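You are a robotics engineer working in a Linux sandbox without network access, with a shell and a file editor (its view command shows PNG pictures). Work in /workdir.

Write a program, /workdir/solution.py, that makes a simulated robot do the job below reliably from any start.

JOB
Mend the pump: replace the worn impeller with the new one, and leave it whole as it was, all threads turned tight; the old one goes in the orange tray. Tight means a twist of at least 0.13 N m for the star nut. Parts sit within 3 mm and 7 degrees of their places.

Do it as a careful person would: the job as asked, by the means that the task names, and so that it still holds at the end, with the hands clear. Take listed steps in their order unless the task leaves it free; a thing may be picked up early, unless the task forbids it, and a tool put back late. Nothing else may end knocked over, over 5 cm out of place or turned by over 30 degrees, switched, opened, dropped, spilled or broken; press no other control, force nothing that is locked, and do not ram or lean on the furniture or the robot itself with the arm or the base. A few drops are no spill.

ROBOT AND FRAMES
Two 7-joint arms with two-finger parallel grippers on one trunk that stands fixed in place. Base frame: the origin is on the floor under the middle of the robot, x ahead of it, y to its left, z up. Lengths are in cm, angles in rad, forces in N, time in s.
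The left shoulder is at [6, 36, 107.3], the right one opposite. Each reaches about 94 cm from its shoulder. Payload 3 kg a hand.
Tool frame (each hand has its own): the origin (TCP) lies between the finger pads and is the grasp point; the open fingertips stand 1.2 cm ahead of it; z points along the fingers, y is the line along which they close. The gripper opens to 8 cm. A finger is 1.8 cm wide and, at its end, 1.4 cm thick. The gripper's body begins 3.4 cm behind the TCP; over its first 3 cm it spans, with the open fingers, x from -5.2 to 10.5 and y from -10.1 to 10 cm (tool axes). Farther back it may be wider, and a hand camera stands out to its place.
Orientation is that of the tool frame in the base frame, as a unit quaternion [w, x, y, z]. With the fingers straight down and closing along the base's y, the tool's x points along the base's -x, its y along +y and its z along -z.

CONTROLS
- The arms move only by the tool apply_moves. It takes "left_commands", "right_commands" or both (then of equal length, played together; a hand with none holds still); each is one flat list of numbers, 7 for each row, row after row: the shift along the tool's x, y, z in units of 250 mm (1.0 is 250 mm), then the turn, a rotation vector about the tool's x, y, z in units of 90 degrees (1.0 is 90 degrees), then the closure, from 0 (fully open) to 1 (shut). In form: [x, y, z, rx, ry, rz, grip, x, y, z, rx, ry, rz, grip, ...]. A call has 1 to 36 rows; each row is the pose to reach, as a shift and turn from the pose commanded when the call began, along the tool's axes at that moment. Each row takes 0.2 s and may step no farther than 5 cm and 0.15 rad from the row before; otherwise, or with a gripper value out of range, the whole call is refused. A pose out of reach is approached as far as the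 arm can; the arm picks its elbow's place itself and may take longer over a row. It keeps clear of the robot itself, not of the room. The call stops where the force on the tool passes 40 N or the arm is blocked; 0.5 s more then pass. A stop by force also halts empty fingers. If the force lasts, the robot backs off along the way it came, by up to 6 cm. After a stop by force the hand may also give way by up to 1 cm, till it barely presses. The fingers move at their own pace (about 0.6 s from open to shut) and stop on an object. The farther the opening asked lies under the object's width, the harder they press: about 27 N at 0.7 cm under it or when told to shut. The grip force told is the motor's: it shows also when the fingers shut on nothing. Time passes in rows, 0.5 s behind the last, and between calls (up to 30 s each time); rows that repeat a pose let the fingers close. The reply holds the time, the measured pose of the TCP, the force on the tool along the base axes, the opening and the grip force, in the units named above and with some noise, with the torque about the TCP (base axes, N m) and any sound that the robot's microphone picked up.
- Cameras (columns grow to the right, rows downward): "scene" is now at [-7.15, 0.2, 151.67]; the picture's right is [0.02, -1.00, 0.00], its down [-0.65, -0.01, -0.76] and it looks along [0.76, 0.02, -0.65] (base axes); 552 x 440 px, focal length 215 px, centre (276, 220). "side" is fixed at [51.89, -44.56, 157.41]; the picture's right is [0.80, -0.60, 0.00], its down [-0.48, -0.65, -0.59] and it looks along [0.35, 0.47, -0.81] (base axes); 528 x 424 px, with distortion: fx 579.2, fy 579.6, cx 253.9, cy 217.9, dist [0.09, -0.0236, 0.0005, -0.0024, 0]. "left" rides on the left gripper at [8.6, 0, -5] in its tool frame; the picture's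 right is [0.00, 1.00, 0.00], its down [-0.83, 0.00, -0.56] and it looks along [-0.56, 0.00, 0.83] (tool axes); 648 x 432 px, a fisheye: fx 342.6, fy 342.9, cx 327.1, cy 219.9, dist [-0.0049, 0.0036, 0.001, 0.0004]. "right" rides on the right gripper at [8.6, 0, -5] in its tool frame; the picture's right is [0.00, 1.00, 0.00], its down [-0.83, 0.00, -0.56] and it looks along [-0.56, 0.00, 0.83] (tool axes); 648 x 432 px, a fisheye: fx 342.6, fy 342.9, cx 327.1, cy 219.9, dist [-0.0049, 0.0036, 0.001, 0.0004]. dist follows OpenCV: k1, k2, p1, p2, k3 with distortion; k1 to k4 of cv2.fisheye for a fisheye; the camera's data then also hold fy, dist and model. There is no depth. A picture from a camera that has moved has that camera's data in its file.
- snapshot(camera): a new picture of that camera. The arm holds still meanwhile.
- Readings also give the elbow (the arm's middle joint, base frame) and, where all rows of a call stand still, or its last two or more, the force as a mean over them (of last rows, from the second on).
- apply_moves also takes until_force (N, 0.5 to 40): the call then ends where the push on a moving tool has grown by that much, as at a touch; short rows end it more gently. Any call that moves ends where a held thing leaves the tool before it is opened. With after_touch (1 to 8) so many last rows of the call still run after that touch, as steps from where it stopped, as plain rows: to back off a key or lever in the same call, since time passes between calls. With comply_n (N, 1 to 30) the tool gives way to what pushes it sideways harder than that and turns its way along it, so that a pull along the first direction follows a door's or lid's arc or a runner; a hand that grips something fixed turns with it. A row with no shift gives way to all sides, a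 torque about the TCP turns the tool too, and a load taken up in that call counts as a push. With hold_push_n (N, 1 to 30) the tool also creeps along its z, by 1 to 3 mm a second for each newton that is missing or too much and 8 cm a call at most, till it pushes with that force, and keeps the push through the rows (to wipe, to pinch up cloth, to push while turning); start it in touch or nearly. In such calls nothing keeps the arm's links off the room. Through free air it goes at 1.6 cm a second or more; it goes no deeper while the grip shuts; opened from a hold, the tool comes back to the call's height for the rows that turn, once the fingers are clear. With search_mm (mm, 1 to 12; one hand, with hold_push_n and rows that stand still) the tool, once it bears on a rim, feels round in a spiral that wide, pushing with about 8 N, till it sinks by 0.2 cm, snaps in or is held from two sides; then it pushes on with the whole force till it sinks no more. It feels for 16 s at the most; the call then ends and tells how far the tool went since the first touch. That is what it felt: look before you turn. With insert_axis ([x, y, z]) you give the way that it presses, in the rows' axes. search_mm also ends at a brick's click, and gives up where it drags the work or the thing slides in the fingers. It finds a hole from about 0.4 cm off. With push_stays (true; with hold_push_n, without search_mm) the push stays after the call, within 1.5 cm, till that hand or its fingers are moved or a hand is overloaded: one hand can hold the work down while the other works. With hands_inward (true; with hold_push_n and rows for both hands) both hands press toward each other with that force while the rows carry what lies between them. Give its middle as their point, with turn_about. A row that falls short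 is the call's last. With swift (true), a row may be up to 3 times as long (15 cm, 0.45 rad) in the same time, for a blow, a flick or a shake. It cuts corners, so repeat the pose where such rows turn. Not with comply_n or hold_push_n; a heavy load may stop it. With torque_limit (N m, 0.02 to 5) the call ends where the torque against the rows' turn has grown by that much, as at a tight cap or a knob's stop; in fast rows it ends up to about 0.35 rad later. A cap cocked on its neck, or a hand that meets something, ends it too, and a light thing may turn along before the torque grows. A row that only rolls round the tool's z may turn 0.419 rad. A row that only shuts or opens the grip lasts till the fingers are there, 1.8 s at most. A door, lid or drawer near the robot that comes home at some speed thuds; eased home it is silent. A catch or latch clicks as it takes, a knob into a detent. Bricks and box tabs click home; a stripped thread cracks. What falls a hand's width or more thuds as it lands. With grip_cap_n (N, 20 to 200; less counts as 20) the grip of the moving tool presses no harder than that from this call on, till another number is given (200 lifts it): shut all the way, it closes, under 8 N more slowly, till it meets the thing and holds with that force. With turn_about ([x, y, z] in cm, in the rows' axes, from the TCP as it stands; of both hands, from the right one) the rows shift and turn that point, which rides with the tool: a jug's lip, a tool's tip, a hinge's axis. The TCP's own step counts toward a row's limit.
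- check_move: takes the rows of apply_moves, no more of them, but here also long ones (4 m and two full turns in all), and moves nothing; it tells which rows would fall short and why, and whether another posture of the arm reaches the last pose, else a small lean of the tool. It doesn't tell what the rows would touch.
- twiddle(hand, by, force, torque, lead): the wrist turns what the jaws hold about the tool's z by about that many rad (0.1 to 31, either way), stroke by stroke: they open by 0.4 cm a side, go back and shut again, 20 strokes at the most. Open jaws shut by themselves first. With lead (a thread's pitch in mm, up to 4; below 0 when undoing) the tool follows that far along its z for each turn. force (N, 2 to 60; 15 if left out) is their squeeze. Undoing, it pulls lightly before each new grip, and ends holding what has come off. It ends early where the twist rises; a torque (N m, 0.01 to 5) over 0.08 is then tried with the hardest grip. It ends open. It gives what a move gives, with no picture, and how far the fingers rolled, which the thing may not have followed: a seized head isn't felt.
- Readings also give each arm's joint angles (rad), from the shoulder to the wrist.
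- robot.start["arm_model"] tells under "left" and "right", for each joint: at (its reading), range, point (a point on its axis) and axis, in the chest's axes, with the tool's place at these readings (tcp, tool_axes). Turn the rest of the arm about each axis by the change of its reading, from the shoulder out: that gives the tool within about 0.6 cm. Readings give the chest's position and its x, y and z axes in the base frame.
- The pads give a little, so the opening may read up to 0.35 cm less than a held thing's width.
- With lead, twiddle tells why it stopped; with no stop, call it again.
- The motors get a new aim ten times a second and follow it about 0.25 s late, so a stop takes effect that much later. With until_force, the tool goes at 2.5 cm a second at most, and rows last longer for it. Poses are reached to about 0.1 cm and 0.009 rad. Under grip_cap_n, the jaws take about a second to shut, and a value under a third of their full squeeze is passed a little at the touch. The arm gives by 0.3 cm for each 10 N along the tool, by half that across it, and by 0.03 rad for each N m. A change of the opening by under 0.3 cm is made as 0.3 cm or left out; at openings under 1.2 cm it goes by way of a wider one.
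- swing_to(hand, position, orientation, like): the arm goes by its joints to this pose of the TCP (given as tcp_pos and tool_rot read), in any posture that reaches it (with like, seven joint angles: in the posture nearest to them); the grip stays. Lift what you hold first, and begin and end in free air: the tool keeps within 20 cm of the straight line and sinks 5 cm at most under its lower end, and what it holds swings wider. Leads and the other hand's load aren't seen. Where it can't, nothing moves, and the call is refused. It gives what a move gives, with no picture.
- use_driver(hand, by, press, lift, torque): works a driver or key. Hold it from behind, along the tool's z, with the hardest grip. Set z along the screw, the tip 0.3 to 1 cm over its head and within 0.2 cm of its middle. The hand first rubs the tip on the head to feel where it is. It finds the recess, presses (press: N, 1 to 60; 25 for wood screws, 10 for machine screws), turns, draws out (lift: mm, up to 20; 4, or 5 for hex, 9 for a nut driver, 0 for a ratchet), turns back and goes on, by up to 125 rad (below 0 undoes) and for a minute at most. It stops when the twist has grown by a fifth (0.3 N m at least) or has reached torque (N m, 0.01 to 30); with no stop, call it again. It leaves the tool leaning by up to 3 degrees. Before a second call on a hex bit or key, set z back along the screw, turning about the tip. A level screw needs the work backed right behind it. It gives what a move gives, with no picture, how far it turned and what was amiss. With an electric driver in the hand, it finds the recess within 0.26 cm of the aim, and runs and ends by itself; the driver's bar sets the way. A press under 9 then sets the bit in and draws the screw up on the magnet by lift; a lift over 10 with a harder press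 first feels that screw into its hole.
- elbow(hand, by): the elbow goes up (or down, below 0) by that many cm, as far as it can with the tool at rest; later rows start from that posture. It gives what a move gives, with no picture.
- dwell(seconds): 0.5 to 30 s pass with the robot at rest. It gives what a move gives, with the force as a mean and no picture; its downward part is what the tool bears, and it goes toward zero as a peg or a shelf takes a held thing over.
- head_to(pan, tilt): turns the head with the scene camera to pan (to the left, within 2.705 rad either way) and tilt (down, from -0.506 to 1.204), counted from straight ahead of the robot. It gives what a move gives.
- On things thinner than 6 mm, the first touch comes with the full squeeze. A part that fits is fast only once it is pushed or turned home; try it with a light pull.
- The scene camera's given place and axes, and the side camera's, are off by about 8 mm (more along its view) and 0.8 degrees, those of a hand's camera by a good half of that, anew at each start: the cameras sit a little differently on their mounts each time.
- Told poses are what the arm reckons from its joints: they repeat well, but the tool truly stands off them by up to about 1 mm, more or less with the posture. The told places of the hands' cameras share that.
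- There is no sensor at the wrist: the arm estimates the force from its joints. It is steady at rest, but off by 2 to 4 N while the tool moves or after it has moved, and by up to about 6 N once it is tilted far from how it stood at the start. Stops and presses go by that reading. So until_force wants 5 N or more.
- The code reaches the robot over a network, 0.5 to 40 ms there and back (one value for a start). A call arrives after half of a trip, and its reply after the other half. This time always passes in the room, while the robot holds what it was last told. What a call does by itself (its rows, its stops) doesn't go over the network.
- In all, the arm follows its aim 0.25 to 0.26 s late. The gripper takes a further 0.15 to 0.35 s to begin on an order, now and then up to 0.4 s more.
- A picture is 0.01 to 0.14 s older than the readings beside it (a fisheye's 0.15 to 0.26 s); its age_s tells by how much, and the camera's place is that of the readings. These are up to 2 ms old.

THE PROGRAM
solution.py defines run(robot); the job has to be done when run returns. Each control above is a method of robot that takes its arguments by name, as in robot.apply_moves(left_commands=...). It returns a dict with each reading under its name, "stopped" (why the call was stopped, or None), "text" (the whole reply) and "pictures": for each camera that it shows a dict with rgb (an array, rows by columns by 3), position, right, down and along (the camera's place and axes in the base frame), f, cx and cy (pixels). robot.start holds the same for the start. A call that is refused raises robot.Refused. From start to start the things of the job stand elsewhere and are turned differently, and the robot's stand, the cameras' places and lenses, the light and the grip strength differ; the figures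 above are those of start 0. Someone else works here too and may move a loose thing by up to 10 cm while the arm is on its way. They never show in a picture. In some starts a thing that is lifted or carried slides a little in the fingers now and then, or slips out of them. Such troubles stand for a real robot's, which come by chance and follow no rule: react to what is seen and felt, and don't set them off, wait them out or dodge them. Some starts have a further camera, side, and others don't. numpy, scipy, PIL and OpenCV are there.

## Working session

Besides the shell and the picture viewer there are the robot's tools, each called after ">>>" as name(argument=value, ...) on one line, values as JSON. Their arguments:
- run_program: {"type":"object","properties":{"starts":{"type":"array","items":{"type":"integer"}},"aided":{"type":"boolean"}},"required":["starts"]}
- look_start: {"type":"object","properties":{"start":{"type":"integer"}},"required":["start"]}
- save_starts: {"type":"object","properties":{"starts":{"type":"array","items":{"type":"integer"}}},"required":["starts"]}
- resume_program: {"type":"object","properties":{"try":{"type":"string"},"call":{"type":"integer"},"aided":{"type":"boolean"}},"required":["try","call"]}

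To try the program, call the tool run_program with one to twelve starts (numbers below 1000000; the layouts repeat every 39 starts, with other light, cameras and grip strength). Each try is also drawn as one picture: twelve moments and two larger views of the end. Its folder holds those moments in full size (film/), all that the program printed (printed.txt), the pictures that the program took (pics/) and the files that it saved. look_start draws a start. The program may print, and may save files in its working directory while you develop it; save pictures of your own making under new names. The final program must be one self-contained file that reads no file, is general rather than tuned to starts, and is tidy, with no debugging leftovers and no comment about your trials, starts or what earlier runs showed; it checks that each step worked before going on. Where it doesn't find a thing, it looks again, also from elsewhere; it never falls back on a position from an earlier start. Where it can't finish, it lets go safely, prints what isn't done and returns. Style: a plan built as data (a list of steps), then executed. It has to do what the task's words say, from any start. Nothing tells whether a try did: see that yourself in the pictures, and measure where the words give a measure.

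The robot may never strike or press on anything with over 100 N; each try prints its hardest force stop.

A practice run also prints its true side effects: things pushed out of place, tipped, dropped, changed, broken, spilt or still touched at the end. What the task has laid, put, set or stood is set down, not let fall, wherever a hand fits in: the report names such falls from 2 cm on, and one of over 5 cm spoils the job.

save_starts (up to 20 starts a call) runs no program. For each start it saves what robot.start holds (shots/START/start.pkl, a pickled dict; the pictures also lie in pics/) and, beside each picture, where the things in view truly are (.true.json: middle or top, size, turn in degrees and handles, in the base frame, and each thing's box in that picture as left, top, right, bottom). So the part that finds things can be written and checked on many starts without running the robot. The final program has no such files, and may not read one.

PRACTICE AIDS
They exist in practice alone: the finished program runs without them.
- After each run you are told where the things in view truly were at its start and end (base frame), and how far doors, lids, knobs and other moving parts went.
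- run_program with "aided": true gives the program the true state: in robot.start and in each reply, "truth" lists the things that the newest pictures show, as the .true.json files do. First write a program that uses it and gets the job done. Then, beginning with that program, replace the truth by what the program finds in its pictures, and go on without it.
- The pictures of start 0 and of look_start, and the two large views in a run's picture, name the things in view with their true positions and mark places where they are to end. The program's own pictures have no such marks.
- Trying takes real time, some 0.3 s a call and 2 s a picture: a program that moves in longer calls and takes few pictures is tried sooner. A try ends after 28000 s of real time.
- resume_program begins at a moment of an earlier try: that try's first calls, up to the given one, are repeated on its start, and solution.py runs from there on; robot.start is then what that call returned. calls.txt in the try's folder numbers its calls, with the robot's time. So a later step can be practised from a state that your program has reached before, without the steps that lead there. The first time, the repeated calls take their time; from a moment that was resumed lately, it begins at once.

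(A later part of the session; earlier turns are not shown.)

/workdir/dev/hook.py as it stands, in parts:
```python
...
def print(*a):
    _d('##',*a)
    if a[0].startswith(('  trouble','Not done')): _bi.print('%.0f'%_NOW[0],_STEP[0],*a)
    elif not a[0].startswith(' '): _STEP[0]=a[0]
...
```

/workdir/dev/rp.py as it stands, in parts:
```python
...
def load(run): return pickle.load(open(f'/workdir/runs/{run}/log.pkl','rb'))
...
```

```bash
cd /workdir; cat dev/src/a_geom.py dev/src/b_parts.py dev/src/d_bench.py
```

```text
"""Mend the drain pump: swap the worn impeller for the new one.

The hand cameras find the parts by colour and then by fitting their known shapes
to the edges in the picture. PLAN, at the end, lists the steps of the job.

Lengths are in cm, angles in rad, forces in N. A pose is a 4 x 4 matrix. A part's
own frame has its origin in the middle of its foot and z up along its axis; the
pump's frame lies on the flange, with x toward the stud opposite the outlet.
"""
import copy
import itertools
import math
from contextlib import suppress
from dataclasses import dataclass, replace
from functools import lru_cache
from math import radians

import cv2
import numpy as np
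from scipy.ndimage import map_coordinates
from scipy.spatial import KDTree
from scipy.spatial.transform import Rotation

UP = np.array([0.0, 0.0, 1.0])


class Trouble(Exception):
    """Something did not go as the step expected."""


# ---------------------------------------------------------------- geometry

def spin(vector):
    return Rotation.from_rotvec(np.array(vector, float)).as_matrix()


def rotvec(matrix):
    return Rotation.from_matrix(matrix).as_rotvec()


def pose(position=(0, 0, 0), rotation=None):
    result = np.eye(4)
    result[:3, 3] = position
    if rotation is not None:
        result[:3, :3] = rotation
    return result


def upright(position, yaw=0.0):
    return pose(position, spin(yaw * UP))


def downward(position, yaw=0.0, pitch=0.0):
    """A tool pose with the fingers down; pitch leans them away from the camera."""
    return pose(position, spin(yaw * UP) @ spin((0, math.pi - pitch, 0)))


def apply(frame, points):
    return np.asarray(points, float) @ frame[:3, :3].T + frame[:3, 3]


def invert(frame):
    return pose(-frame[:3, :3].T @ frame[:3, 3], frame[:3, :3].T)


def shifted(frame, offset):
    return pose(frame[:3, 3] + offset, frame[:3, :3])


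def raised(frame, height):
    return shifted(frame, height * UP)


def turned(frame, yaw):
    """The frame turned about the upright line through its origin."""
    return pose(frame[:3, 3], spin(yaw * UP) @ frame[:3, :3])


def nudged(frame, change):
    """The frame moved by a small shift and turn along its own axes."""
    return frame @ pose(change[:3], spin(change[3:]))


def heading(frame):
    return math.atan2(-frame[0, 1], frame[1, 1])


def wrap(angle):
    return (angle + math.pi) % math.tau - math.pi


def apart(first, second):
    """Level distance between two poses."""
    return float(np.linalg.norm(first[:2, 3] - second[:2, 3]))


class Prism:
    """A solid whose section is a rounded rectangle: a box, a cylinder or a tray.

    rims says which ends show their outer edge, bores gives the radius of a hole in
    each end, and one that is not drawn has no edges to look for. A shape is a list
    of prisms.
    """

    def __init__(self, z0, z1, radius=0.0, half=(0.0, 0.0), at=(0.0, 0.0), frame=np.eye(4),
                 rims=(True, True), bores=(0.0, 0.0), drawn=True):
        self.frame = frame @ pose((*at, 0))
        self.back = invert(self.frame)
        self.ends, self.radius, self.half = (z0, z1), radius, np.array(half, float)
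        self.rims, self.bores, self.drawn = rims, bores, drawn
        count = max(int(16 * self.half.max() + 13 * radius), 16)
        rings = [self.ring(z, count)[0] for z in np.linspace(z0, z1, int(2 * (z1 - z0)) + 2)]
        self.hull = np.vstack([rings[0], rings[-1]])
        shrink = [] if bores[1] else np.linspace(0, 1, count // 6, endpoint=False)
        self.skin = np.vstack(rings + [rings[-1] * (part, part, 1) for part in shrink])

    def ring(self, z, count, radius=None):
        """Points round the section at height z and their tangents, in its own frame."""
        radius = self.radius if radius is None else radius
        if not self.half.any():
            angle = (np.arange(count) + 0.5) * math.tau / count
            out = np.column_stack([np.cos(angle), np.sin(angle)])
            flat = radius * out
        else:
            along = np.linspace(-1, 1, max(count // 4, 2))
            side = np.column_stack([np.ones_like(along), along])
            quarter = np.array([[0, 1], [-1, 0]])
            turns = [np.linalg.matrix_power(quarter, k) for k in range(4)]
            out = np.vstack([np.tile(turn[0], (len(along), 1)) for turn in turns])
            flat = np.vstack([side @ turn for turn in turns]) * self.half + radius * out
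        level = np.zeros(len(flat))
        return (np.column_stack([flat, level + z]),
                np.column_stack([-out[:, 1], out[:, 0], level]))

    def outside(self, points):
        """Signed distances of points beyond its sides and beyond its ends."""
        x, y, z = np.moveaxis(apply(self.back, points), -1, 0)
        x, y = np.abs(x) - self.half[0], np.abs(y) - self.half[1]
        side = np.hypot(np.maximum(x, 0), np.maximum(y, 0)) + np.minimum(np.maximum(x, y), 0)
        return side - self.radius, np.maximum(self.ends[0] - z, z - self.ends[1])

    def distance(self, points):
        """Signed distance of points from its surface."""
        side, end = self.outside(points)
        return (np.hypot(np.maximum(side, 0), np.maximum(end, 0))
                + np.minimum(np.maximum(side, end), 0))

    def edges(self, eye, spacing):
        """Points and tangents of the lines that it may show to an eye."""
        eye = apply(self.back, eye)
        lines = []
        for z, rim, bore in zip(self.ends, self.rims, self.bores):
            for radius in [self.radius] * rim + [bore] * bool(bore):
                girth = math.tau * radius + 4 * self.half.sum()
                lines.append(self.ring(z, max(int(girth / spacing), 12), radius))
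        span = np.linalg.norm(eye[:2])
        if not self.half.any() and span > 1.2 * self.radius:
            heights = np.arange(self.ends[0] + spacing, self.ends[1] - spacing / 2, spacing)
            for side in (-1, 1):
                angle = math.atan2(eye[1], eye[0]) + side * math.acos(self.radius / span)
                foot = self.radius * np.array([math.cos(angle), math.sin(angle), 0])
                lines.append((foot + np.outer(heights, UP), np.tile(UP, (len(heights), 1))))
        points, tangents = map(np.vstack, zip(*lines))
        return apply(self.frame, points), tangents @ self.frame[:3, :3].T


def box(x, y, z):
    return Prism(*z, half=((x[1] - x[0]) / 2, (y[1] - y[0]) / 2), at=(sum(x) / 2, sum(y) / 2),
                 drawn=False)


def placed(shape, frame):
    moved = [copy.copy(prism) for prism in shape]
    for prism in moved:
        prism.frame = frame @ prism.frame
        prism.back = invert(prism.frame)
    return moved


def hull(shape):
    return np.vstack([apply(prism.frame, prism.hull) for prism in shape])


def skin(shape):
    return np.vstack([apply(prism.frame, prism.skin) for prism in shape])


def distance(shape, points):
    return np.min([prism.distance(points) for prism in shape], axis=0)


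def hidden(shape, points, eye):
    """Which of the points the shape hides from the eye."""
    toward = eye - points
    toward /= np.linalg.norm(toward, axis=1, keepdims=True)
    steps = np.geomspace(0.08, 14, 26)[:, None, None]
    return (distance(shape, points + steps * toward) < -0.025).any(axis=0)


# --------------------------------------------------- the things of the job

@dataclass(eq=False)
class Kind:
    """A kind of thing.

    colour lists bounds of its tints (see View.balance), width is taken where the
    fingers hold it, ledge is the height that the fingertips must stay above, and
    period is the turn after which it looks the same again (0 for a round thing).
    tips are the angles at which it may be set down on its rim.
    """
    name: str
    shape: list
    colour: list
    width: float = 0.0
    ledge: float = 0.0
    period: float = 0.0
    count: int = 1
    tips: tuple = (0.0,)

    def yaws(self):
        return np.arange(0, self.period + 0.01, radians(12))


@dataclass(eq=False)
class Slot:
    """A part's place on the pump.

    pin is how far the shaft or studs stand above the seat. The last of the way may
    be a thread of some length, or a push that snaps the part home.
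    """
    kinds: tuple
    seat: np.ndarray
    pin: float
    thread: float = 0.0
    snaps: bool = False


@dataclass(eq=False)
class Thing:
    """Its frame is in the pump's if it has a slot, and in the tool's while it is held."""
    kind: Kind
    frame: np.ndarray
    slot: Slot = None

    def lift(self):
        """How far it stands above the seat of its slot."""
        return self.frame[2, 3] - self.slot.seat[2, 3]

    def is_on(self, lift=0.25):
        """Whether it sits in its slot within 3 mm and 7 degrees, and no higher than that."""
        seat = self.slot.seat
        return (self.lift() < lift and apart(self.frame, seat) < 0.3
                and abs(wrap(heading(self.frame) - heading(seat))) < radians(7))


FLANGE = 4.6
THREAD_PITCH = 0.08
STUDS = [(4.2 * math.cos(radians(a)), 4.2 * math.sin(radians(a))) for a in (-125, 125, 0)]
OUTLET = pose((0, 0, 1.4), spin((0, -math.pi / 2, 0)))
TOP_RIM, NO_RIMS = (False, True), (False, False)

MOTOR = [
    Prism(-0.6, 0, 3.4), Prism(0, 0.25, 2.9, rims=TOP_RIM, bores=(0, 2.7)),
    Prism(0, 2.55, 0.29, rims=TOP_RIM),
    *[Prism(-0.6, 0, 0.75, at=at) for at in STUDS],
    *[Prism(0, 3.55, 0.24, at=at, rims=TOP_RIM) for at in STUDS],
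    box((-6.1, 3.7), (-3.8, 3.8), (-FLANGE, -2.6)), box((-4.8, 2.5), (-2.6, 2.6), (-2.6, -0.6))]
HOUSING_SHAPE = [
    Prism(0, 2.7, 3.3), Prism(2.7, 4.7, 1.48, rims=TOP_RIM, bores=(0, 1.17)),
    Prism(3.0, 5.8, 0.9, frame=OUTLET, rims=NO_RIMS, bores=(0, 0.7)),
    *[Prism(0, 2.7, 0.65, at=at, bores=(0.3, 0.3)) for at in STUDS]]
IMPELLER_SHAPE = [Prism(0, 0.25, 2.2, bores=(0.3, 0)),
                  Prism(0.25, 2.02, 0.85, rims=TOP_RIM, bores=(0, 0.3))]

ANY = (-9, 9)
TRAY = Kind("orange tray", [Prism(0, 2.5, 0.8, half=(4.7, 3.7), bores=(0, 0.5))],
            [((0.68, 1.25), (-9, -0.3), ANY)], period=math.pi)
HOUSING = Kind("housing", HOUSING_SHAPE, [((0.15, 0.36), (-0.28, -0.08), ANY)],
               width=2.95, ledge=2.7, period=math.tau)
NEW = Kind("new impeller", IMPELLER_SHAPE,
           [((0.2, 0.7), (-9, -0.55), ANY), ((0.28, 0.5), (-9, -0.27), (0.3, 9))],
           width=1.6, ledge=1.1)
WORN = Kind("worn impeller", IMPELLER_SHAPE, [((0.33, 0.7), (-0.55, -0.1), (-9, 0.3))],
            width=1.6, ledge=1.1, tips=np.radians((0, 11, -11, 22, -22)))
KEEPER = Kind("keeper", [Prism(0.05, 1.35, 0.7, bores=(0.3, 0))],
              [((0.6, 9), (-0.22, 9), ANY), ((1.05, 9), (-0.45, 9), ANY)],
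              width=1.3, ledge=0.1)
NUT = Kind("star nut", [Prism(0.03, 1.4, 0.97, bores=(0.24, 0.24))],
           [((0.09, 0.32), (-0.09, 0.2), (-9, 0.9)), ((0.09, 0.4), (-0.2, 0.2), (-9, -0.6)),
            ((-9, 0.4), (-0.2, 0.2), (-9, -0.95))], width=2.0, count=3)
KINDS = (TRAY, HOUSING, NEW, WORN, KEEPER, NUT)

IMPELLER_SLOT = Slot((NEW, WORN), pose(), pin=2.55)
KEEPER_SLOT = Slot((KEEPER,), pose((0, 0, 2.0)), pin=0.55, snaps=True)
HOUSING_SLOT = Slot((HOUSING,), pose(), pin=3.55)
NUT_SLOTS = [Slot((NUT,), pose((*at, 2.7)), pin=0.85, thread=0.5) for at in STUDS]
SLOTS = [IMPELLER_SLOT, KEEPER_SLOT, HOUSING_SLOT, *NUT_SLOTS]


@lru_cache(maxsize=64)
def hand_shape(gap, tip=1.2):
    """The gripper in its tool frame: four finger boxes, the body, the camera, the wrist."""
    half = gap / 2
    spans = [((half, half + 1.4), 0.9, (-1.1, tip)), ((half + 0.5, half + 2.4), 1.1, (-3.4, -1.1))]
    fingers = [box((-x, x), sorted(side * v for v in y), z) for y, x, z in spans for side in (-1, 1)]
    return fingers + [box((-2.2, 2.2), (-10.2, 10.2), (-7, -3.4)),
                      box((-3.2, 3.2), (-10.4, 10.4), (-13, -7)),
                      box((-5.4, -2.2), (-1.8, 1.8), (-10, -3.9)),
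                      box((7.2, 11.2), (-1.5, 1.5), (-10, -4.2)),
                      Prism(-28, -13, 6.0)]


def grasp(kind, frame, yaw, pitch):
    """The tool pose that holds a standing part with the fingertips just above its ledge."""
    fingertips = 1.2 * math.cos(pitch) + 0.9 * abs(math.sin(pitch))
    return downward(frame[:3, 3] + (kind.ledge + 0.25 + fingertips) * UP, yaw, pitch)


# ------------------------------------------------- what is known of the bench

class Bench:
    """The board, the pump and the things on them, as last seen."""

    def __init__(self):
        self.level = 75.0
        self.board = None
        self.pump = None
        self.things = []

    def where(self, thing):
        return self.pump @ thing.frame if thing.slot else thing.frame

    def solid(self, thing):
        return placed(thing.kind.shape, self.where(thing))

    def solids(self, things):
        return [prism for thing in things for prism in self.solid(thing)]

    def in_slot(self, slot):
        return next((thing for thing in self.things if thing.slot is slot), None)

    def loose(self, kind):
        return [thing for thing in self.things if thing.kind is kind and not thing.slot]

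    def pump_shape(self, but=None):
        """The motor and all that is fitted to it, in the pump's frame."""
        fitted = [thing for thing in self.things if thing.slot and thing is not but]
        return MOTOR + [prism for thing in fitted for prism in placed(thing.kind.shape, thing.frame)]

    def in_tray(self, frame):
        return any(distance(self.solid(tray), (*frame[:2, 3], self.level + 1)) < 0
                   for tray in self.loose(TRAY))

    def floor(self, frame):
        """The height at which a thing stands there: on the board or in the tray."""
        return self.level + 0.4 * self.in_tray(frame)

    def missing(self, held=None):
        """The kinds of which a thing is not accounted for."""
        return [kind for kind in KINDS
                if sum(thing.kind is kind for thing in self.things) + (kind is held) < kind.count]

    def on_board(self, view):
        """Balance the view's tints on the board; gives it with only the near board left clear."""
        ground, eye = view.ground(view.grid, self.level), view.camera[:3, 3]
        board = self.board.outside(ground)[0] < -0.6
        view.balance(board)
        return view.without(~board | (np.linalg.norm(ground - eye, axis=2) > 2.6 * (eye[2] - self.level)))

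    def find_pump(self, view):
        """Find the whole pump by its housing; True if it is in the view."""
        board = self.on_board(view)
        marks = board.marks(HOUSING.colour)
        found = [explain(board, marks, blob, HOUSING, self.level + FLANGE) for blob in blobs(marks)]
        score, frame = max(found, key=lambda pair: pair[0], default=(0, None))
        if score < 0.45:
            return False
        self.things = [Thing(slot.kinds[-1], slot.seat, slot) for slot in SLOTS]
        share, self.pump = fit_standing(view, self.pump_shape(), swivelled(frame, (0, -120, 120)),
                                        (1, 1, 0.01, 0.2), slide=8)
        return share > 0.35

    def refit_pump(self, view):
        """Follow the pump, which is free to shift a little on the board."""
        shape = self.pump_shape()
        share, frame = fit_standing(view, shape, [self.pump], (0.15, 0.15, 0.001, 0.01), slide=6)
        if share < 0.5:
            share, frame = fit_standing(view, shape, swivelled(self.pump), (1, 1, 0.001, 0.1), 30)
        if share < 0.5:
            raise Trouble("the pump does not look as it should")
        self.pump = frame

    def in_its_slot(self, view, kind, slot, expected=0.0):
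        """The part that a view shows in a slot, as it sits there, or None."""
        others = placed(self.pump_shape(but=self.in_slot(slot)), self.pump)
        seat, marks = self.pump @ slot.seat, view.marks(kind.colour)
        lifts = sorted(np.arange(0, slot.pin + 0.1, 0.25), key=lambda lift: abs(lift - expected))
        guesses = [raised(seat, lift) for lift in lifts]
        guesses = [guess for guess in guesses
                   if view.bears_out(marks, placed(kind.shape, guess), others)[1] > 0.5]
        if not guesses:
            return None
        share, frame = fit_standing(view, kind.shape, guesses, (0.04, 0.04, 0.3, 0.005))
        frame = raised(seat, frame[2, 3] - seat[2, 3])
        if kind.period and share < 0.6:
            share, frame = fit_standing(view, kind.shape, swivelled(guesses[0]), (1, 1, 0.4, 0.2), 30)
        return Thing(kind, invert(self.pump) @ frame, slot) if share > 0.25 else None

    def locate(self, view, thing):
        """Measure a thing's pose in a close view; one that is not found there is forgotten."""
        kind, frame = thing.kind, None
        if thing.slot:
            with suppress(Trouble):
                self.refit_pump(view)
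                seen = self.in_its_slot(view, kind, thing.slot, thing.lift())
                frame = seen and seen.frame
        else:
            score, guess = settle(view, view.marks(kind.colour), kind.shape, thing.frame)
            guess = guess if score > 0.7 else thing.frame
            share, frame = fit_standing(view, kind.shape, swivelled(guess) if kind.period else [guess],
                                        (0.5, 0.5, 0.001, 0.2 if kind.period else 1e-4), 14)
            frame = frame if share > (0.15 if kind is TRAY else 0.35) else None
        if frame is None or thing not in self.things:
            self.things = [other for other in self.things if other is not thing]
            raise Trouble(f"the {kind.name} is not as it should be")
        thing.frame = frame

    def update(self, view, held=None):
        """Bring the list of loose things up to date with a view."""
        view = self.on_board(view).behind(placed(self.pump_shape(), self.pump), 6)
        for kind in KINDS:
            count = kind.count - sum(thing.kind is kind for thing in self.things if thing.slot)
            seen, unseen = self.spot(view, kind)
            others = [thing for thing in self.things if thing.slot or thing.kind is not kind]
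            self.things = others + (seen + unseen)[:count - (kind is held)]
            if kind is not TRAY:
                view = view.behind(self.solids(seen), 2)

    def spot(self, view, kind):
        """Things of a kind that a view shows, and known ones that are out of its sight."""
        seen, unseen = [], []
        marks = view.marks(kind.colour)
        for thing in self.loose(kind):
            others = [other for other in self.things if other is not thing
                      and not (other.kind is TRAY and self.in_tray(thing.frame))]
            in_sight, marked = view.bears_out(marks, self.solid(thing), self.solids(others))
            if in_sight < 0.6:
                unseen.append(thing)
            elif marked > 0.4:
                seen.append(thing)
        marks &= ~grown(view.silhouette(self.solids(seen + unseen)), 3)
        found = [explain(view, marks, blob, kind, self.level) for blob in blobs(marks)]
        for score, frame in sorted(found, key=lambda pair: -pair[0]):
            if score > 0.55 and view.shows(placed(kind.shape, frame)) > 0.6:
                if kind is not TRAY:
                    frame[2, 3] = self.floor(frame)
                seen.append(Thing(kind, frame))
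        return seen, unseen

    def obstacles(self, but=None):
        """Points on all that stands on the board."""
        others = self.solids(thing for thing in self.things if thing is not but)
        return skin(placed(MOTOR, self.pump) + others)

    def room(self, solid, points, below):
        """How far a solid keeps from the points, other than those well below it.

        There is no room in the board, nor behind it, where the leaflet stands.
        """
        corners = hull(solid)
        lowest = corners[:, 2].min()
        behind = apply(self.board.back, corners)[:, 0].max() - self.board.half[0]
        if lowest < self.level + 0.1 or behind > 6:
            return 0.0
        return distance(solid, points[points[:, 2] > lowest - below]).min(initial=9.0)

    def free_spots(self, kind, hands):
        """Places on the board that the hands reach, near the pump and away from the tray."""
        steps = [np.arange(-half, half, 1.5) for half in self.board.half]
        spots = apply(self.board.frame, [(x, y, 0) for x, y in itertools.product(*steps)])
        spots[:, 2] = self.level
        facing = upright((0, 0, 0), heading(self.pump))
        feet = spots[:, None] + hull(placed(kind.shape, facing))[::5]
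        free = self.board.outside(feet)[0].max(axis=1) < -2.5
        for points, margin in ((self.obstacles(), 3), (skin(placed(MOTOR, self.pump)), 5.5)):
            gaps, _ = KDTree(points[:, :2]).query(feet[..., :2], distance_upper_bound=margin)
            free &= gaps.min(axis=1) > margin
        by_leaning = 3.0 * (len(hands) - 1)
        spots = [shifted(facing, spot) for spot in spots[free]
                 if all(hand.overreach(downward(spot)) < by_leaning for hand in hands)]
        trays = [tray.frame for tray in self.loose(TRAY)]
        return sorted(spots, key=lambda spot: apart(spot, self.pump)
                      - 0.5 * sum(apart(spot, tray) for tray in trays))[:24:2]

    def tray_spots(self):
        """Places for an impeller in the tray, its middle first."""
        offsets = sorted(itertools.product((0, -2.3, 2.3), (0, -1.3, 1.3)), key=np.linalg.norm)
        return [tray.frame @ pose((x, y, 0.4)) for tray in self.loose(TRAY) for x, y in offsets]
```

```bash
cd /workdir; cat dev/src/c_view.py; ls runs | tail -20; cat dev/f.sh
```

```text
# ------------------------------------------------------------------ vision

class View:
    """A picture, the camera that took it, and the pixels that are covered in it."""

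    def __init__(self, picture, mount=np.eye(4)):
        axes = np.column_stack([picture[key] for key in ("right", "down", "along")])
        self.told = pose(picture["position"], spin(rotvec(axes)))
        self.camera = self.told @ mount
        self.rgb = picture["rgb"].astype(np.float32)
        self.size = np.array(self.rgb.shape[1::-1])
        self.focal = np.array([picture["f"], picture.get("fy", picture["f"])])
        self.middle = np.array([picture["cx"], picture["cy"]])
        self.fisheye = picture.get("model") == "fisheye"
        self.bend = np.r_[picture["dist"][::-1], 1.0] if self.fisheye else None
        self.grid = np.dstack(np.meshgrid(*map(np.arange, self.size)))
        self.covered = np.linalg.norm(self.grid - self.middle, axis=2) > 0.52 * self.size[0]
        soft = cv2.GaussianBlur(self.rgb, (0, 0), 1.0) + 4
        red, green, blue = np.moveaxis(np.log(soft), 2, 0)
        self.tints = np.dstack([red - green, blue - green, np.log(soft.mean(axis=2))])

    def lens(self, points):
        """Pixels of points given in the camera's frame."""
        off = np.maximum(np.hypot(points[..., 0], points[..., 1]), 1e-9)
        angle = np.arctan2(off, points[..., 2])
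        if self.fisheye:
            radius = angle * np.polyval(self.bend, angle ** 2)
        else:
            radius = np.tan(np.minimum(angle, 1.5))
        return points[..., :2] * (radius / off)[..., None] * self.focal + self.middle

    def pixels(self, points):
        return self.lens(apply(invert(self.camera), points))

    def ground(self, pixels, height):
        """Where the rays through pixels meet a level plane."""
        flat = (np.asarray(pixels, float) - self.middle) / self.focal
        radius = np.maximum(np.linalg.norm(flat, axis=-1, keepdims=True), 1e-9)
        angle = radius / np.polyval(self.bend, radius ** 2) if self.fisheye else np.arctan(radius)
        rays = np.concatenate([flat / radius * np.sin(angle), np.cos(angle)], axis=-1)
        rays = rays @ self.camera[:3, :3].T
        eye = self.camera[:3, 3]
        return eye + rays * (height - eye[2]) / np.minimum(rays[..., 2:], -0.02)

    def silhouette(self, shape):
        mask = np.zeros(self.rgb.shape[:2], np.uint8)
        for prism in shape:
            corners = np.round(self.pixels(hull([prism])) * 8).astype(np.int32)
            cv2.fillConvexPoly(mask, cv2.convexHull(corners), 1, shift=3)
        return mask.astype(bool)

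    def without(self, mask):
        """The same view with more of it covered."""
        view = copy.copy(self)
        view.covered = self.covered | mask
        return view

    def behind(self, shape, margin=4):
        return self.without(grown(self.silhouette(shape), margin))

    def clear(self, pixels, margin=4):
        """Which pixels lie in the picture and are not covered."""
        inside = ((pixels >= margin) & (pixels < self.size - 1 - margin)).all(axis=-1)
        column, row = np.clip(np.round(pixels), 0, self.size - 1).astype(int).T
        return inside & ~self.covered[row, column]

    def shows(self, shape):
        """The share of a shape that is in sight."""
        return self.clear(self.pixels(skin(shape))).mean()

    def marks(self, colour):
        """The clear pixels whose tints lie within a colour's bounds."""
        mask = sum(cv2.inRange(self.tints, *np.array(bounds, float).T) // 255 for bounds in colour)
        return (cv2.morphologyEx(mask, cv2.MORPH_OPEN, np.ones((3, 3))) > 0) & ~self.covered

    def bears_out(self, marks, shape, others):
        """The shares of a shape that are in sight, past the others, and of those that are marked."""
        points, eye = skin(shape), self.camera[:3, 3]
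        points = points[~hidden(shape, points, eye)]
        pixels = self.pixels(0.75 * points + 0.25 * points.mean(axis=0))
        in_sight = self.clear(pixels) & ~hidden(others, points, eye)
        column, row = np.round(pixels[in_sight]).astype(int).T
        return in_sight.mean(), marks[row, column].sum() / max(len(row), 12)

    def balance(self, board):
        """Count the tints (log of red/green, blue/green and brightness) from the board's.

        board marks the pixels that look toward it; it is the least red thing there.
        """
        tints = self.tints[board & ~self.covered]
        if len(tints):
            teal = tints[:, 0] < np.percentile(tints[:, 0], 20) + 0.1
            self.tints = self.tints - np.median(tints[teal], axis=0)

    def tones(self):
        """The picture as brightness and two stressed colour differences."""
        red, green, blue = np.moveaxis(cv2.GaussianBlur(self.rgb, (0, 0), 0.6), 2, 0)
        return np.stack([(red + green + blue) / 3, red - green, 0.7 * (green - blue)])


def grown(mask, by):
    return cv2.dilate(mask.astype(np.uint8), np.ones((2 * by + 1,) * 2, np.uint8)).astype(bool)


def blobs(mask, least=20):
    """The connected patches of a mask, largest first."""
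    count, labels, stats, _ = cv2.connectedComponentsWithStats(mask.astype(np.uint8))
    areas = stats[:, cv2.CC_STAT_AREA]
    order = sorted(range(1, count), key=lambda label: -areas[label])
    return [labels == label for label in order[:8] if areas[label] >= least]


def centroid(mask):
    moments = cv2.moments(mask.astype(np.uint8))
    return np.array([moments["m10"], moments["m01"]]) / moments["m00"]


def find_board(view, level):
    """The blue-green job board as a flat prism, or None if it is not all in the picture."""
    for redness in (-0.1, -0.05, -0.15, 0.0):
        for blob in blobs(view.marks([((-0.7, redness), (-0.2, 0.25), (2.7, 9))]), 1000):
            points = view.ground(view.grid[blob], level)[:, :2].astype(np.float32)
            middle, size, angle = cv2.minAreaRect(points)
            if 25 < min(size) < 35 and 58 < max(size) < 74:
                yaw = radians(angle + 90 * (size[0] > size[1]))
                return Prism(-1, 0, half=np.sort(size) / 2,
                             frame=upright((*middle, level), wrap(2 * yaw) / 2))
    return None


def settle(view, marks, shape, frame):
    """Slide a shape over the marked pixels; gives how well it covers them, and where."""
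    height = hull(placed(shape, frame))[:, 2].mean()
    for _ in range(4):
        inner = view.silhouette(placed(shape, frame)) & ~view.covered
        near = grown(inner, 2 + int(0.25 * math.sqrt(inner.sum()))) & marks
        if not near.any():
            return 0.0, frame
        here, there = view.ground([centroid(inner), centroid(near)], height)
        frame = shifted(frame, there - here)
        if np.linalg.norm(there - here) < 0.1:
            break
    return (inner & near).sum() / (inner | near).sum(), frame


def explain(view, marks, blob, kind, height):
    """The pose, standing at that height, in which a kind best explains a blob."""
    middle = hull(kind.shape)[:, 2].mean()
    foot = view.ground(centroid(blob), height + middle) - middle * UP
    expected = view.silhouette(placed(kind.shape, pose(foot))).sum()
    if not 0.3 * expected < blob.sum() < 3 * expected:
        return 0.0, None
    return max((settle(view, marks, kind.shape, upright(foot, yaw)) for yaw in kind.yaws()),
               key=lambda found: found[0])


class Sighting:
    """A shape's edges as matched in one view. Poses here are in the camera's frame."""

    def __init__(self, view, shape):
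        self.view, self.shape, self.tones = view, shape, view.tones()

    def outline(self, frame):
        eye = invert(frame)[:3, 3]
        spacing = 2.5 * np.linalg.norm(eye) / self.view.focal[0]
        lines = [prism.edges(eye, spacing) for prism in self.shape if prism.drawn]
        points, tangents = map(np.vstack, zip(*lines))
        pixels = self.view.lens(apply(frame, points))
        run = self.view.lens(apply(frame, points + 0.01 * tangents)) - pixels
        run /= np.maximum(np.linalg.norm(run, axis=1, keepdims=True), 1e-9)
        keep = self.view.clear(pixels) & ~hidden(self.shape, points, eye)
        self.points, self.normals = points[keep], run[keep] @ [[0, 1], [-1, 0]]
        return pixels[keep]

    def slide(self, pixels, reach):
        """The shift of the whole outline that best lines it up with the picture's edges."""
        rows, columns = np.gradient(self.tones, axis=(1, 2))
        slope = columns + 1j * rows
        field = (slope ** 2).sum(axis=0) / ((np.abs(slope) ** 2).sum(axis=0) + 9)
        field = cv2.GaussianBlur(np.dstack([field.real, field.imag]), (0, 0), 1.2)
        field = np.pad(field, ((reach, reach), (reach, reach), (0, 0)))
        twice = (self.normals @ [1, 1j]) ** 2
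        score = np.zeros((2 * reach + 1,) * 2)
        for (column, row), way in zip(np.round(pixels).astype(int), twice):
            patch = field[row:row + 2 * reach + 1, column:column + 2 * reach + 1]
            score += patch[..., 0] * way.real + patch[..., 1] * way.imag
        return np.array(np.unravel_index(score.argmax(), score.shape))[::-1] - reach

    def match(self, frame, reach, slide=0):
        """Look across each outline point for the picture's edge."""
        pixels = self.outline(frame)
        if slide:
            pixels = pixels + self.slide(pixels, slide)
        offsets = np.arange(-reach - 1.5, reach + 1.75, 0.5)
        across = pixels[:, None] + offsets[:, None] * self.normals[:, None]
        run = (self.normals @ [[0, 1], [-1, 0]])[:, None]
        grid = np.stack([across - 1.2 * run, across, across + 1.2 * run])
        profile = np.stack([map_coordinates(tone, [grid[..., 1], grid[..., 0]], order=1,
                                            mode="nearest").mean(axis=0) for tone in self.tones])
        step = np.linalg.norm(profile[..., 4:] - profile[..., :-4], axis=0)
        left, centre, right = step[:, :-2], step[:, 1:-1], step[:, 2:]
        offsets = offsets[3:-3]
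        merit = (centre >= left) * (centre > right) * centre / (centre + 12)
        merit = merit * np.exp(-(offsets / reach) ** 2) * (centre > 3.5)
        best = np.arange(len(pixels)), merit.argmax(axis=1)
        curve = np.minimum(left - 2 * centre + right, -1e-6)[best]
        found = offsets[best[1]] + np.clip(0.25 * (left - right)[best] / curve, -0.3, 0.3)
        self.targets = pixels + found[:, None] * self.normals
        self.weights = (merit[best] > 0) * (centre / (centre + 8))[best]

    def misses(self, frame):
        return ((self.view.lens(apply(frame, self.points)) - self.targets) * self.normals).sum(1)

    def share(self, frame):
        """The share of the outline that lies on an edge of the picture."""
        pixels_per_cm = self.view.focal[0] / np.linalg.norm(apply(frame, self.points), axis=1)
        near = np.abs(self.misses(frame)) < np.maximum(0.035 * pixels_per_cm, 1.2)
        return (near & (self.weights > 0)).sum() / max(len(self.points), 20)


def fit(sightings, frames, spread, slide=0):
    """Find the numbers x for which frames(x) lays each shape on its picture's edges.

    spread is how far each number may be expected from 0. Returns x and, for each
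    sighting, the share of its outline that was found.
    """
    spread = np.asarray(spread, float)
    x = np.zeros(len(spread))

    def misses(at):
        return np.concatenate([s.misses(f) for s, f in zip(sightings, frames(at))])

    for stage, reach in enumerate((5, 4, 2.5, 2)):
        for sighting, frame in zip(sightings, frames(x)):
            sighting.match(frame, reach, slide * (stage == 0))
        strength = np.concatenate([s.weights for s in sightings])
        for scale in [30] * bool(slide and stage == 0) + [reach / 2, reach / 3, reach / 3]:
            now = misses(x)
            slope = np.column_stack([(misses(x + 1e-4 * unit) - now) / 1e-4
                                     for unit in np.eye(len(x))])
            weight = 0.3 * strength / (1 + (now / scale) ** 2) ** 2
            x -= np.linalg.solve(slope.T * weight @ slope + np.diag(spread ** -2.0),
                                 slope.T * weight @ now + x / spread ** 2)
    return x, [sighting.share(frame) for sighting, frame in zip(sightings, frames(x))]


def fit_standing(view, shape, guesses, spread, slide=0):
    """Refine where a shape stands (x, y, z, yaw), from guess after guess until it fits well.

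    Gives the best share found, and the pose.
    """
    sighting, fits = Sighting(view, shape), []
    for guess in guesses:
        def moved(x):
            return turned(shifted(guess, x[:3]), x[3])

        x, (share,) = fit([sighting], lambda x: [invert(view.camera) @ moved(x)], spread, slide)
        fits.append((share, moved(x)))
        if share > 0.75:
            break
    return max(fits, key=lambda found: found[0])


def swivelled(frame, degrees=(0, 3, -3, 6, -6, 9, -9, 13, -13)):
    return [turned(frame, radians(angle)) for angle in degrees]


def fit_mount(sightings, mount, frame, unsure):
    """Refine a hand camera's mount together with the pose of a shape seen in several views.

    unsure is how far that pose may be off. Gives the share found, the mount and the pose.
    """
    def moved(x):
        return nudged(mount, x[:6]), turned(shifted(frame, (x[6], x[7], 0)), x[8])

    def frames(x):
        camera, shape = moved(x)
        return [invert(sighting.view.told @ camera) @ shifted(shape, slack)
                for sighting, slack in zip(sightings, x[9:].reshape(-1, 3))]

    spread = [0.4, 0.4, 0.7] + [0.01] * 3 + [unsure, unsure, 0.05 * unsure]
    for slide in (35, 8, 8, 8, 8):
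        x, shares = fit(sightings, frames, spread + [0.03] * 3 * len(sightings), slide)
        mount, frame = moved(x)
        if np.linalg.norm(x[:3]) < 0.05:
            break
    return np.mean(shares), mount, frame


019_start133
019_start136
019_start137
019_start139
019_start67
020_start141
020_start143
020_start144
020_start146
020_start147
020_start148
020_start149
020_start150
020_start151
020_start152
020_start153
020_start154
021_start147
022_start147
023_start147
#!/bin/bash
# f.sh run from to [grep -v pattern]
awk -v a=$2 -v b=$3 '$1>=a && $1<=b' /workdir/runs/$1/debug.txt | sed 's/ lean 0//; s/stopped in row \([0-9]*\) ([a-z]* hand): the force on the tool changed.*/STOP\1/; s/stopped in row \([0-9]*\) ([a-z]* hand): the torque grew.*/TORQUE\1/; s/{.swift.: True, .torque_limit.: 0.3}/SW/; s/{.until_force.: \([0-9]*\)}/UF\1/' | grep -vE "${4:- pic }" | cut -c1-${5:-150}
```

```bash
cd /workdir; for r in 021 022 023; do echo == $r; head -c 3500 runs/${r}_start147/printed.txt; done
```

```text
== 021
Traceback (most recent call last):
  File "solution.py", line 1527, in run
    try: _run(_Spy(robot))
         ~~~~^^^^^^^^^^^^^
  File "solution.py", line 1534, in _test
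    job=Job(robot); hand=job.left; tool=hand.tool; back=radians(96)
  File "solution.py", line 1511, in _ji
    def _ji(self,robot): _init(self,robot); _JOB[0]=self
                         ~~~~~^^^^^^^^^^^^
  File "solution.py", line 1029, in __init__
    self.hands = self.left, self.right = Hand(robot, "left"), Hand(robot, "right")
                                         ~~~~^^^^^^^^^^^^^^^
  File "solution.py", line 806, in __init__
    self.eye = apply(invert(self.tool), start["pictures"][side]["position"])
                                        ~~~~~~~~~~~~~~~~~^^^^^^
KeyError: 'left'

Traceback (most recent call last):
  File "solution.py", line 1530, in run
    _pk.dump(dict(log=_LOG,start={k:v for k,v in robot.start.items() if k!='pictures'},state=_state()),open('log.pkl','wb'))
                                                                                             ~~~~~~^^
  File "solution.py", line 1506, in _state
    j=_JOB[0]; b=j.bench
                 ^^^^^^^
AttributeError: 'NoneType' object has no attribute 'bench'
== 022
quick 9.5 s ([(-135, 84.2)], [-90.0]) None
quick 9.4 s ([(-63, 84.1)], [-90.0]) None
quick 9.3 s ([(9, 84.1)], [-90.0]) None
quick 9.4 s ([(81, 84.0)], [-90.0]) None
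slow gf 24.0 24.1 ([(-9, 84.0)], [-90.0]) T [-6, 13, -5, 7, 0, 3, 14, 12, 6, -7, 7, 7, 12, 2, -5] gap [11, 11, 11, 11, 11, 11, 11, 11, 11, 11, 11, 11, 11, 11, 11]
quick 9.4 s ([(60, 83.9)], [-90.0]) None
quick 9.2 s ([(130, 83.9)], [-90.0]) None
quick 8.7 s ([(-160, 83.8)], [-90.0]) None
quick 8.7 s ([(113, 83.8)], [-91.0]) None
quick 8.6 s ([(112, 83.8)], [-91.0]) None
slow gf 23.5 23.9 ([(110, 83.8)], [-91.0]) T [-3, 22, -15, -7, 20, 18, 18, 20, 3, 5, 3, 22, 16, 10, 14] gap [11, 11, 11, 8, 8, 11, 11, 11, 11, 8, 8, 11, 11, 11, 11]
slow gf 23.5 23.8 ([(108, 83.8)], [-91.0]) T [32, -2, 6, 5, 8, 21, 25, 25, 18, 4, 27, 15, 13, 28, 12] gap [11, 11, 11, 8, 8, 8, 11, 11, 11, 8, 8, 8, 11, 11, 11]
slow gf 19.0 19.7 ([(107, 83.8)], [-91.0]) T [14, -3, 12, -11, 17, -2, 10, 21, -24, -1, -2, 8, 15, 15, 17] gap [11, 11, 11, 8, 8, 8, 11, 11, 11, 8, 8, 8, 11, 11, 11]
slow gf 27.0 25.3 ([(106, 83.8)], [-91.0]) T [10, -3, -9, 0, 8, 23, 25, 21, 3, 11, 29, 25, 20, -10, 2] gap [11, 11, 11, 8, 8, 8, 11, 11, 11, 8, 8, 8, 11, 11, 11]
quick 9.0 s ([(105, 83.8)], [-91.0]) None
quick 8.6 s ([(103, 83.8)], [-91.0]) None
end t=902 real=511 cpu=1 rss=111
== 023
quick 9.3 s ([(-136, 84.2)], [-90.0]) None
quick 8.7 s ([(-64, 84.1)], [-90.0]) None
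quick 8.9 s ([(3, 84.1)], [-90.0]) None
quick 8.7 s ([(68, 84.0)], [-90.0]) None
quick 8.7 s ([(139, 84.0)], [-90.0]) None
quick 9.3 s ([(-152, 83.9)], [-90.0]) None
quick 9.0 s ([(-84, 83.8)], [-90.0]) None
quick 8.5 s ([(92, 83.8)], [-91.0]) None
quick 8.5 s ([(91, 83.8)], [-91.0]) None
slow gf 41.3 40.7 ([(89, 83.8)], [-91.0]) T [-4, 29, 34, 28, 16, 4, 1, 12, 36, 10, 15, 16, -10, 30, 56] gap [4, 4, 4, 8, 11, 8, 4, 4, 4, 8, 11, 8, 4, 4, 4]
slow gf 40.5 41.2 ([(87, 83.8)], [-91.0]) T [11, 9, 26, 54, 19, 18, 11, 21, 59, 29, 32, 11, 8, 22, 29] gap [4, 4, 4, 8, 11, 8, 8, 4, 4, 8, 8, 8, 8, 4, 4]
quick 8.3 s ([(86, 83.8)], [-91.0]) None
quick 4.9 s ([(86, 83.8)], [-91.0]) stopped in row 18 (left hand): the force on the tool passed its limit at 40 N (the readings are from after the stop); the commanded pose is now the measured one
quick 8.8 s ([(85, 83.8)], [-91.0]) None
slow gf 41.0 41.1 ([(83, 83.8)], [-91.0]) T [20, 1, 28, 46, 36, 16, 2, 6, 15, 42, 26, 16, 6, 2, 22] gap [8, 4, 4, 4, 8, 11, 8, 4, 4, 4, 8, 11, 8, 4, 4]
slow gf 31.0 28.8 ([(83, 83.8)], [-91.0]) T [12, -4, 14, 16, 34, 40, 20, -5, 1, 38, 20, 20, 24, -2, 20] gap [11, 8, 4, 8, 11, 11, 11, 8, 4, 8, 8, 11, 11, 8, 4]
slow gf 40.4 41.0 ([(81, 83.8)], [-91.0]) T [19, 7, 45, 45, 35, 41, 39, 25, 10, 30, 42, 36, 29, 19, 20] gap [8, 8, 4, 4, 8, 11, 8, 8, 4, 4, 8, 8, 8, 8, 4]
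''
end t=908 real=528 cpu=1 rss=111
```

```bash
cd /workdir; python3 dev/t25.py 019 020; python3 - <<'E'
import pickle,numpy as np
W=pickle.load(open('/tmp/wr.pkl','rb'))
import collections
print(collections.Counter(len(w['T']) for w in W))
for w in W[::9]:
    base=(w['idle']+w['free'])/2
    print(w['run'][-6:],w['step'][:5],'g%.0f l%.0f z%.2f'%(w['grip'],w['lean'],w['z']),'n%.0f/h%.0f'%(w['ny'][-1],w['hy'][-1]),'T',[round(100*(t-base)) for t in w['T']],'G',[round(100*g-190) for g in w['gap']])
E
```

```text
186
Counter({2: 60, 3: 39, 16: 21, 4: 19, 5: 15, 6: 12, 7: 8, 11: 3, 13: 3, 10: 2, 12: 1, 8: 1, 15: 1, 9: 1})
art121 screw g39 l0 z83.80 n0/h-5 T [-6, 27] G [11, 11]
art123 screw g24 l0 z83.80 n0/h-5 T [2, 31] G [5, 8]
art125 tight g34 l0 z83.80 n-1/h-11 T [-8, 12, 34] G [7, 4, 4]
art126 tight g38 l0 z83.80 n-1/h-12 T [-5, -8, 25] G [8, 4, 4]
art131 screw g45 l11 z83.80 n0/h-11 T [-2, 12, 20] G [7, 4, 2]
art132 screw g33 l0 z83.90 n-24/h-24 T [-1, -7, -11, 1, 12] G [9, 9, 9, 9, 9]
art136 screw g29 l0 z83.80 n-2/h-24 T [0, 0, 1, 7, 26] G [12, 9, 6, 6, 6]
art137 tight g27 l0 z83.80 n0/h-5 T [-2, 18] G [10, 14]
art139 tight g25 l0 z83.80 n-2/h-90 T [2, 0, 24, 14, 6, 2, -6, -6, 8, 8, -1, -4, -8, -8, 18, 20] G [8, 6, 6, 10, 12, 12, 10, 6, 6, 8, 12, 12, 10, 6, 6, 8]
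art141 screw g31 l0 z83.80 n0/h-6 T [-16, 28] G [6, 6]
art143 tight g27 l0 z83.80 n0/h-18 T [2, 12, -1, 25] G [13, 10, 8, 5]
art144 tight g24 l0 z83.80 n-1/h-90 T [-10, -14, -14, -15, -24, -16, -4, 1, 1, -12, -2, -2, -10, 12, -4, -8] G [5, 8, 11, 12, 11, 8, 6, 6, 11, 12, 12, 8, 6, 6, 9, 12]
art146 screw g27 l0 z83.80 n0/h-6 T [-6, 20] G [12, 12]
art146 tight g27 l0 z83.80 n-1/h-23 T [-10, -2, -2, -6, 34] G [10, 10, 8, 5, 5]
art148 screw g28 l0 z83.80 n-3/h-18 T [4, 14, 15, 17] G [5, 8, 12, 12]
art149 screw g32 l0 z83.80 n0/h-17 T [2, 6, -8, 23] G [10, 10, 4, 4]
art150 tight g27 l22 z83.80 n0/h-12 T [-3, 0, 13] G [7, 11, 12]
art152 screw g28 l0 z83.80 n-1/h-23 T [-6, 8, 8, 12, 22] G [11, 12, 10, 6, 5]
art153 screw g34 l0 z83.80 n-1/h-6 T [-10, 16] G [10, 11]
art154 screw g20 l0 z83.80 n-1/h-6 T [-1, 14] G [5, 8]
art154 tight g20 l0 z83.80 n0/h-18 T [-6, 12, -5, 20] G [12, 10, 8, 8]
```

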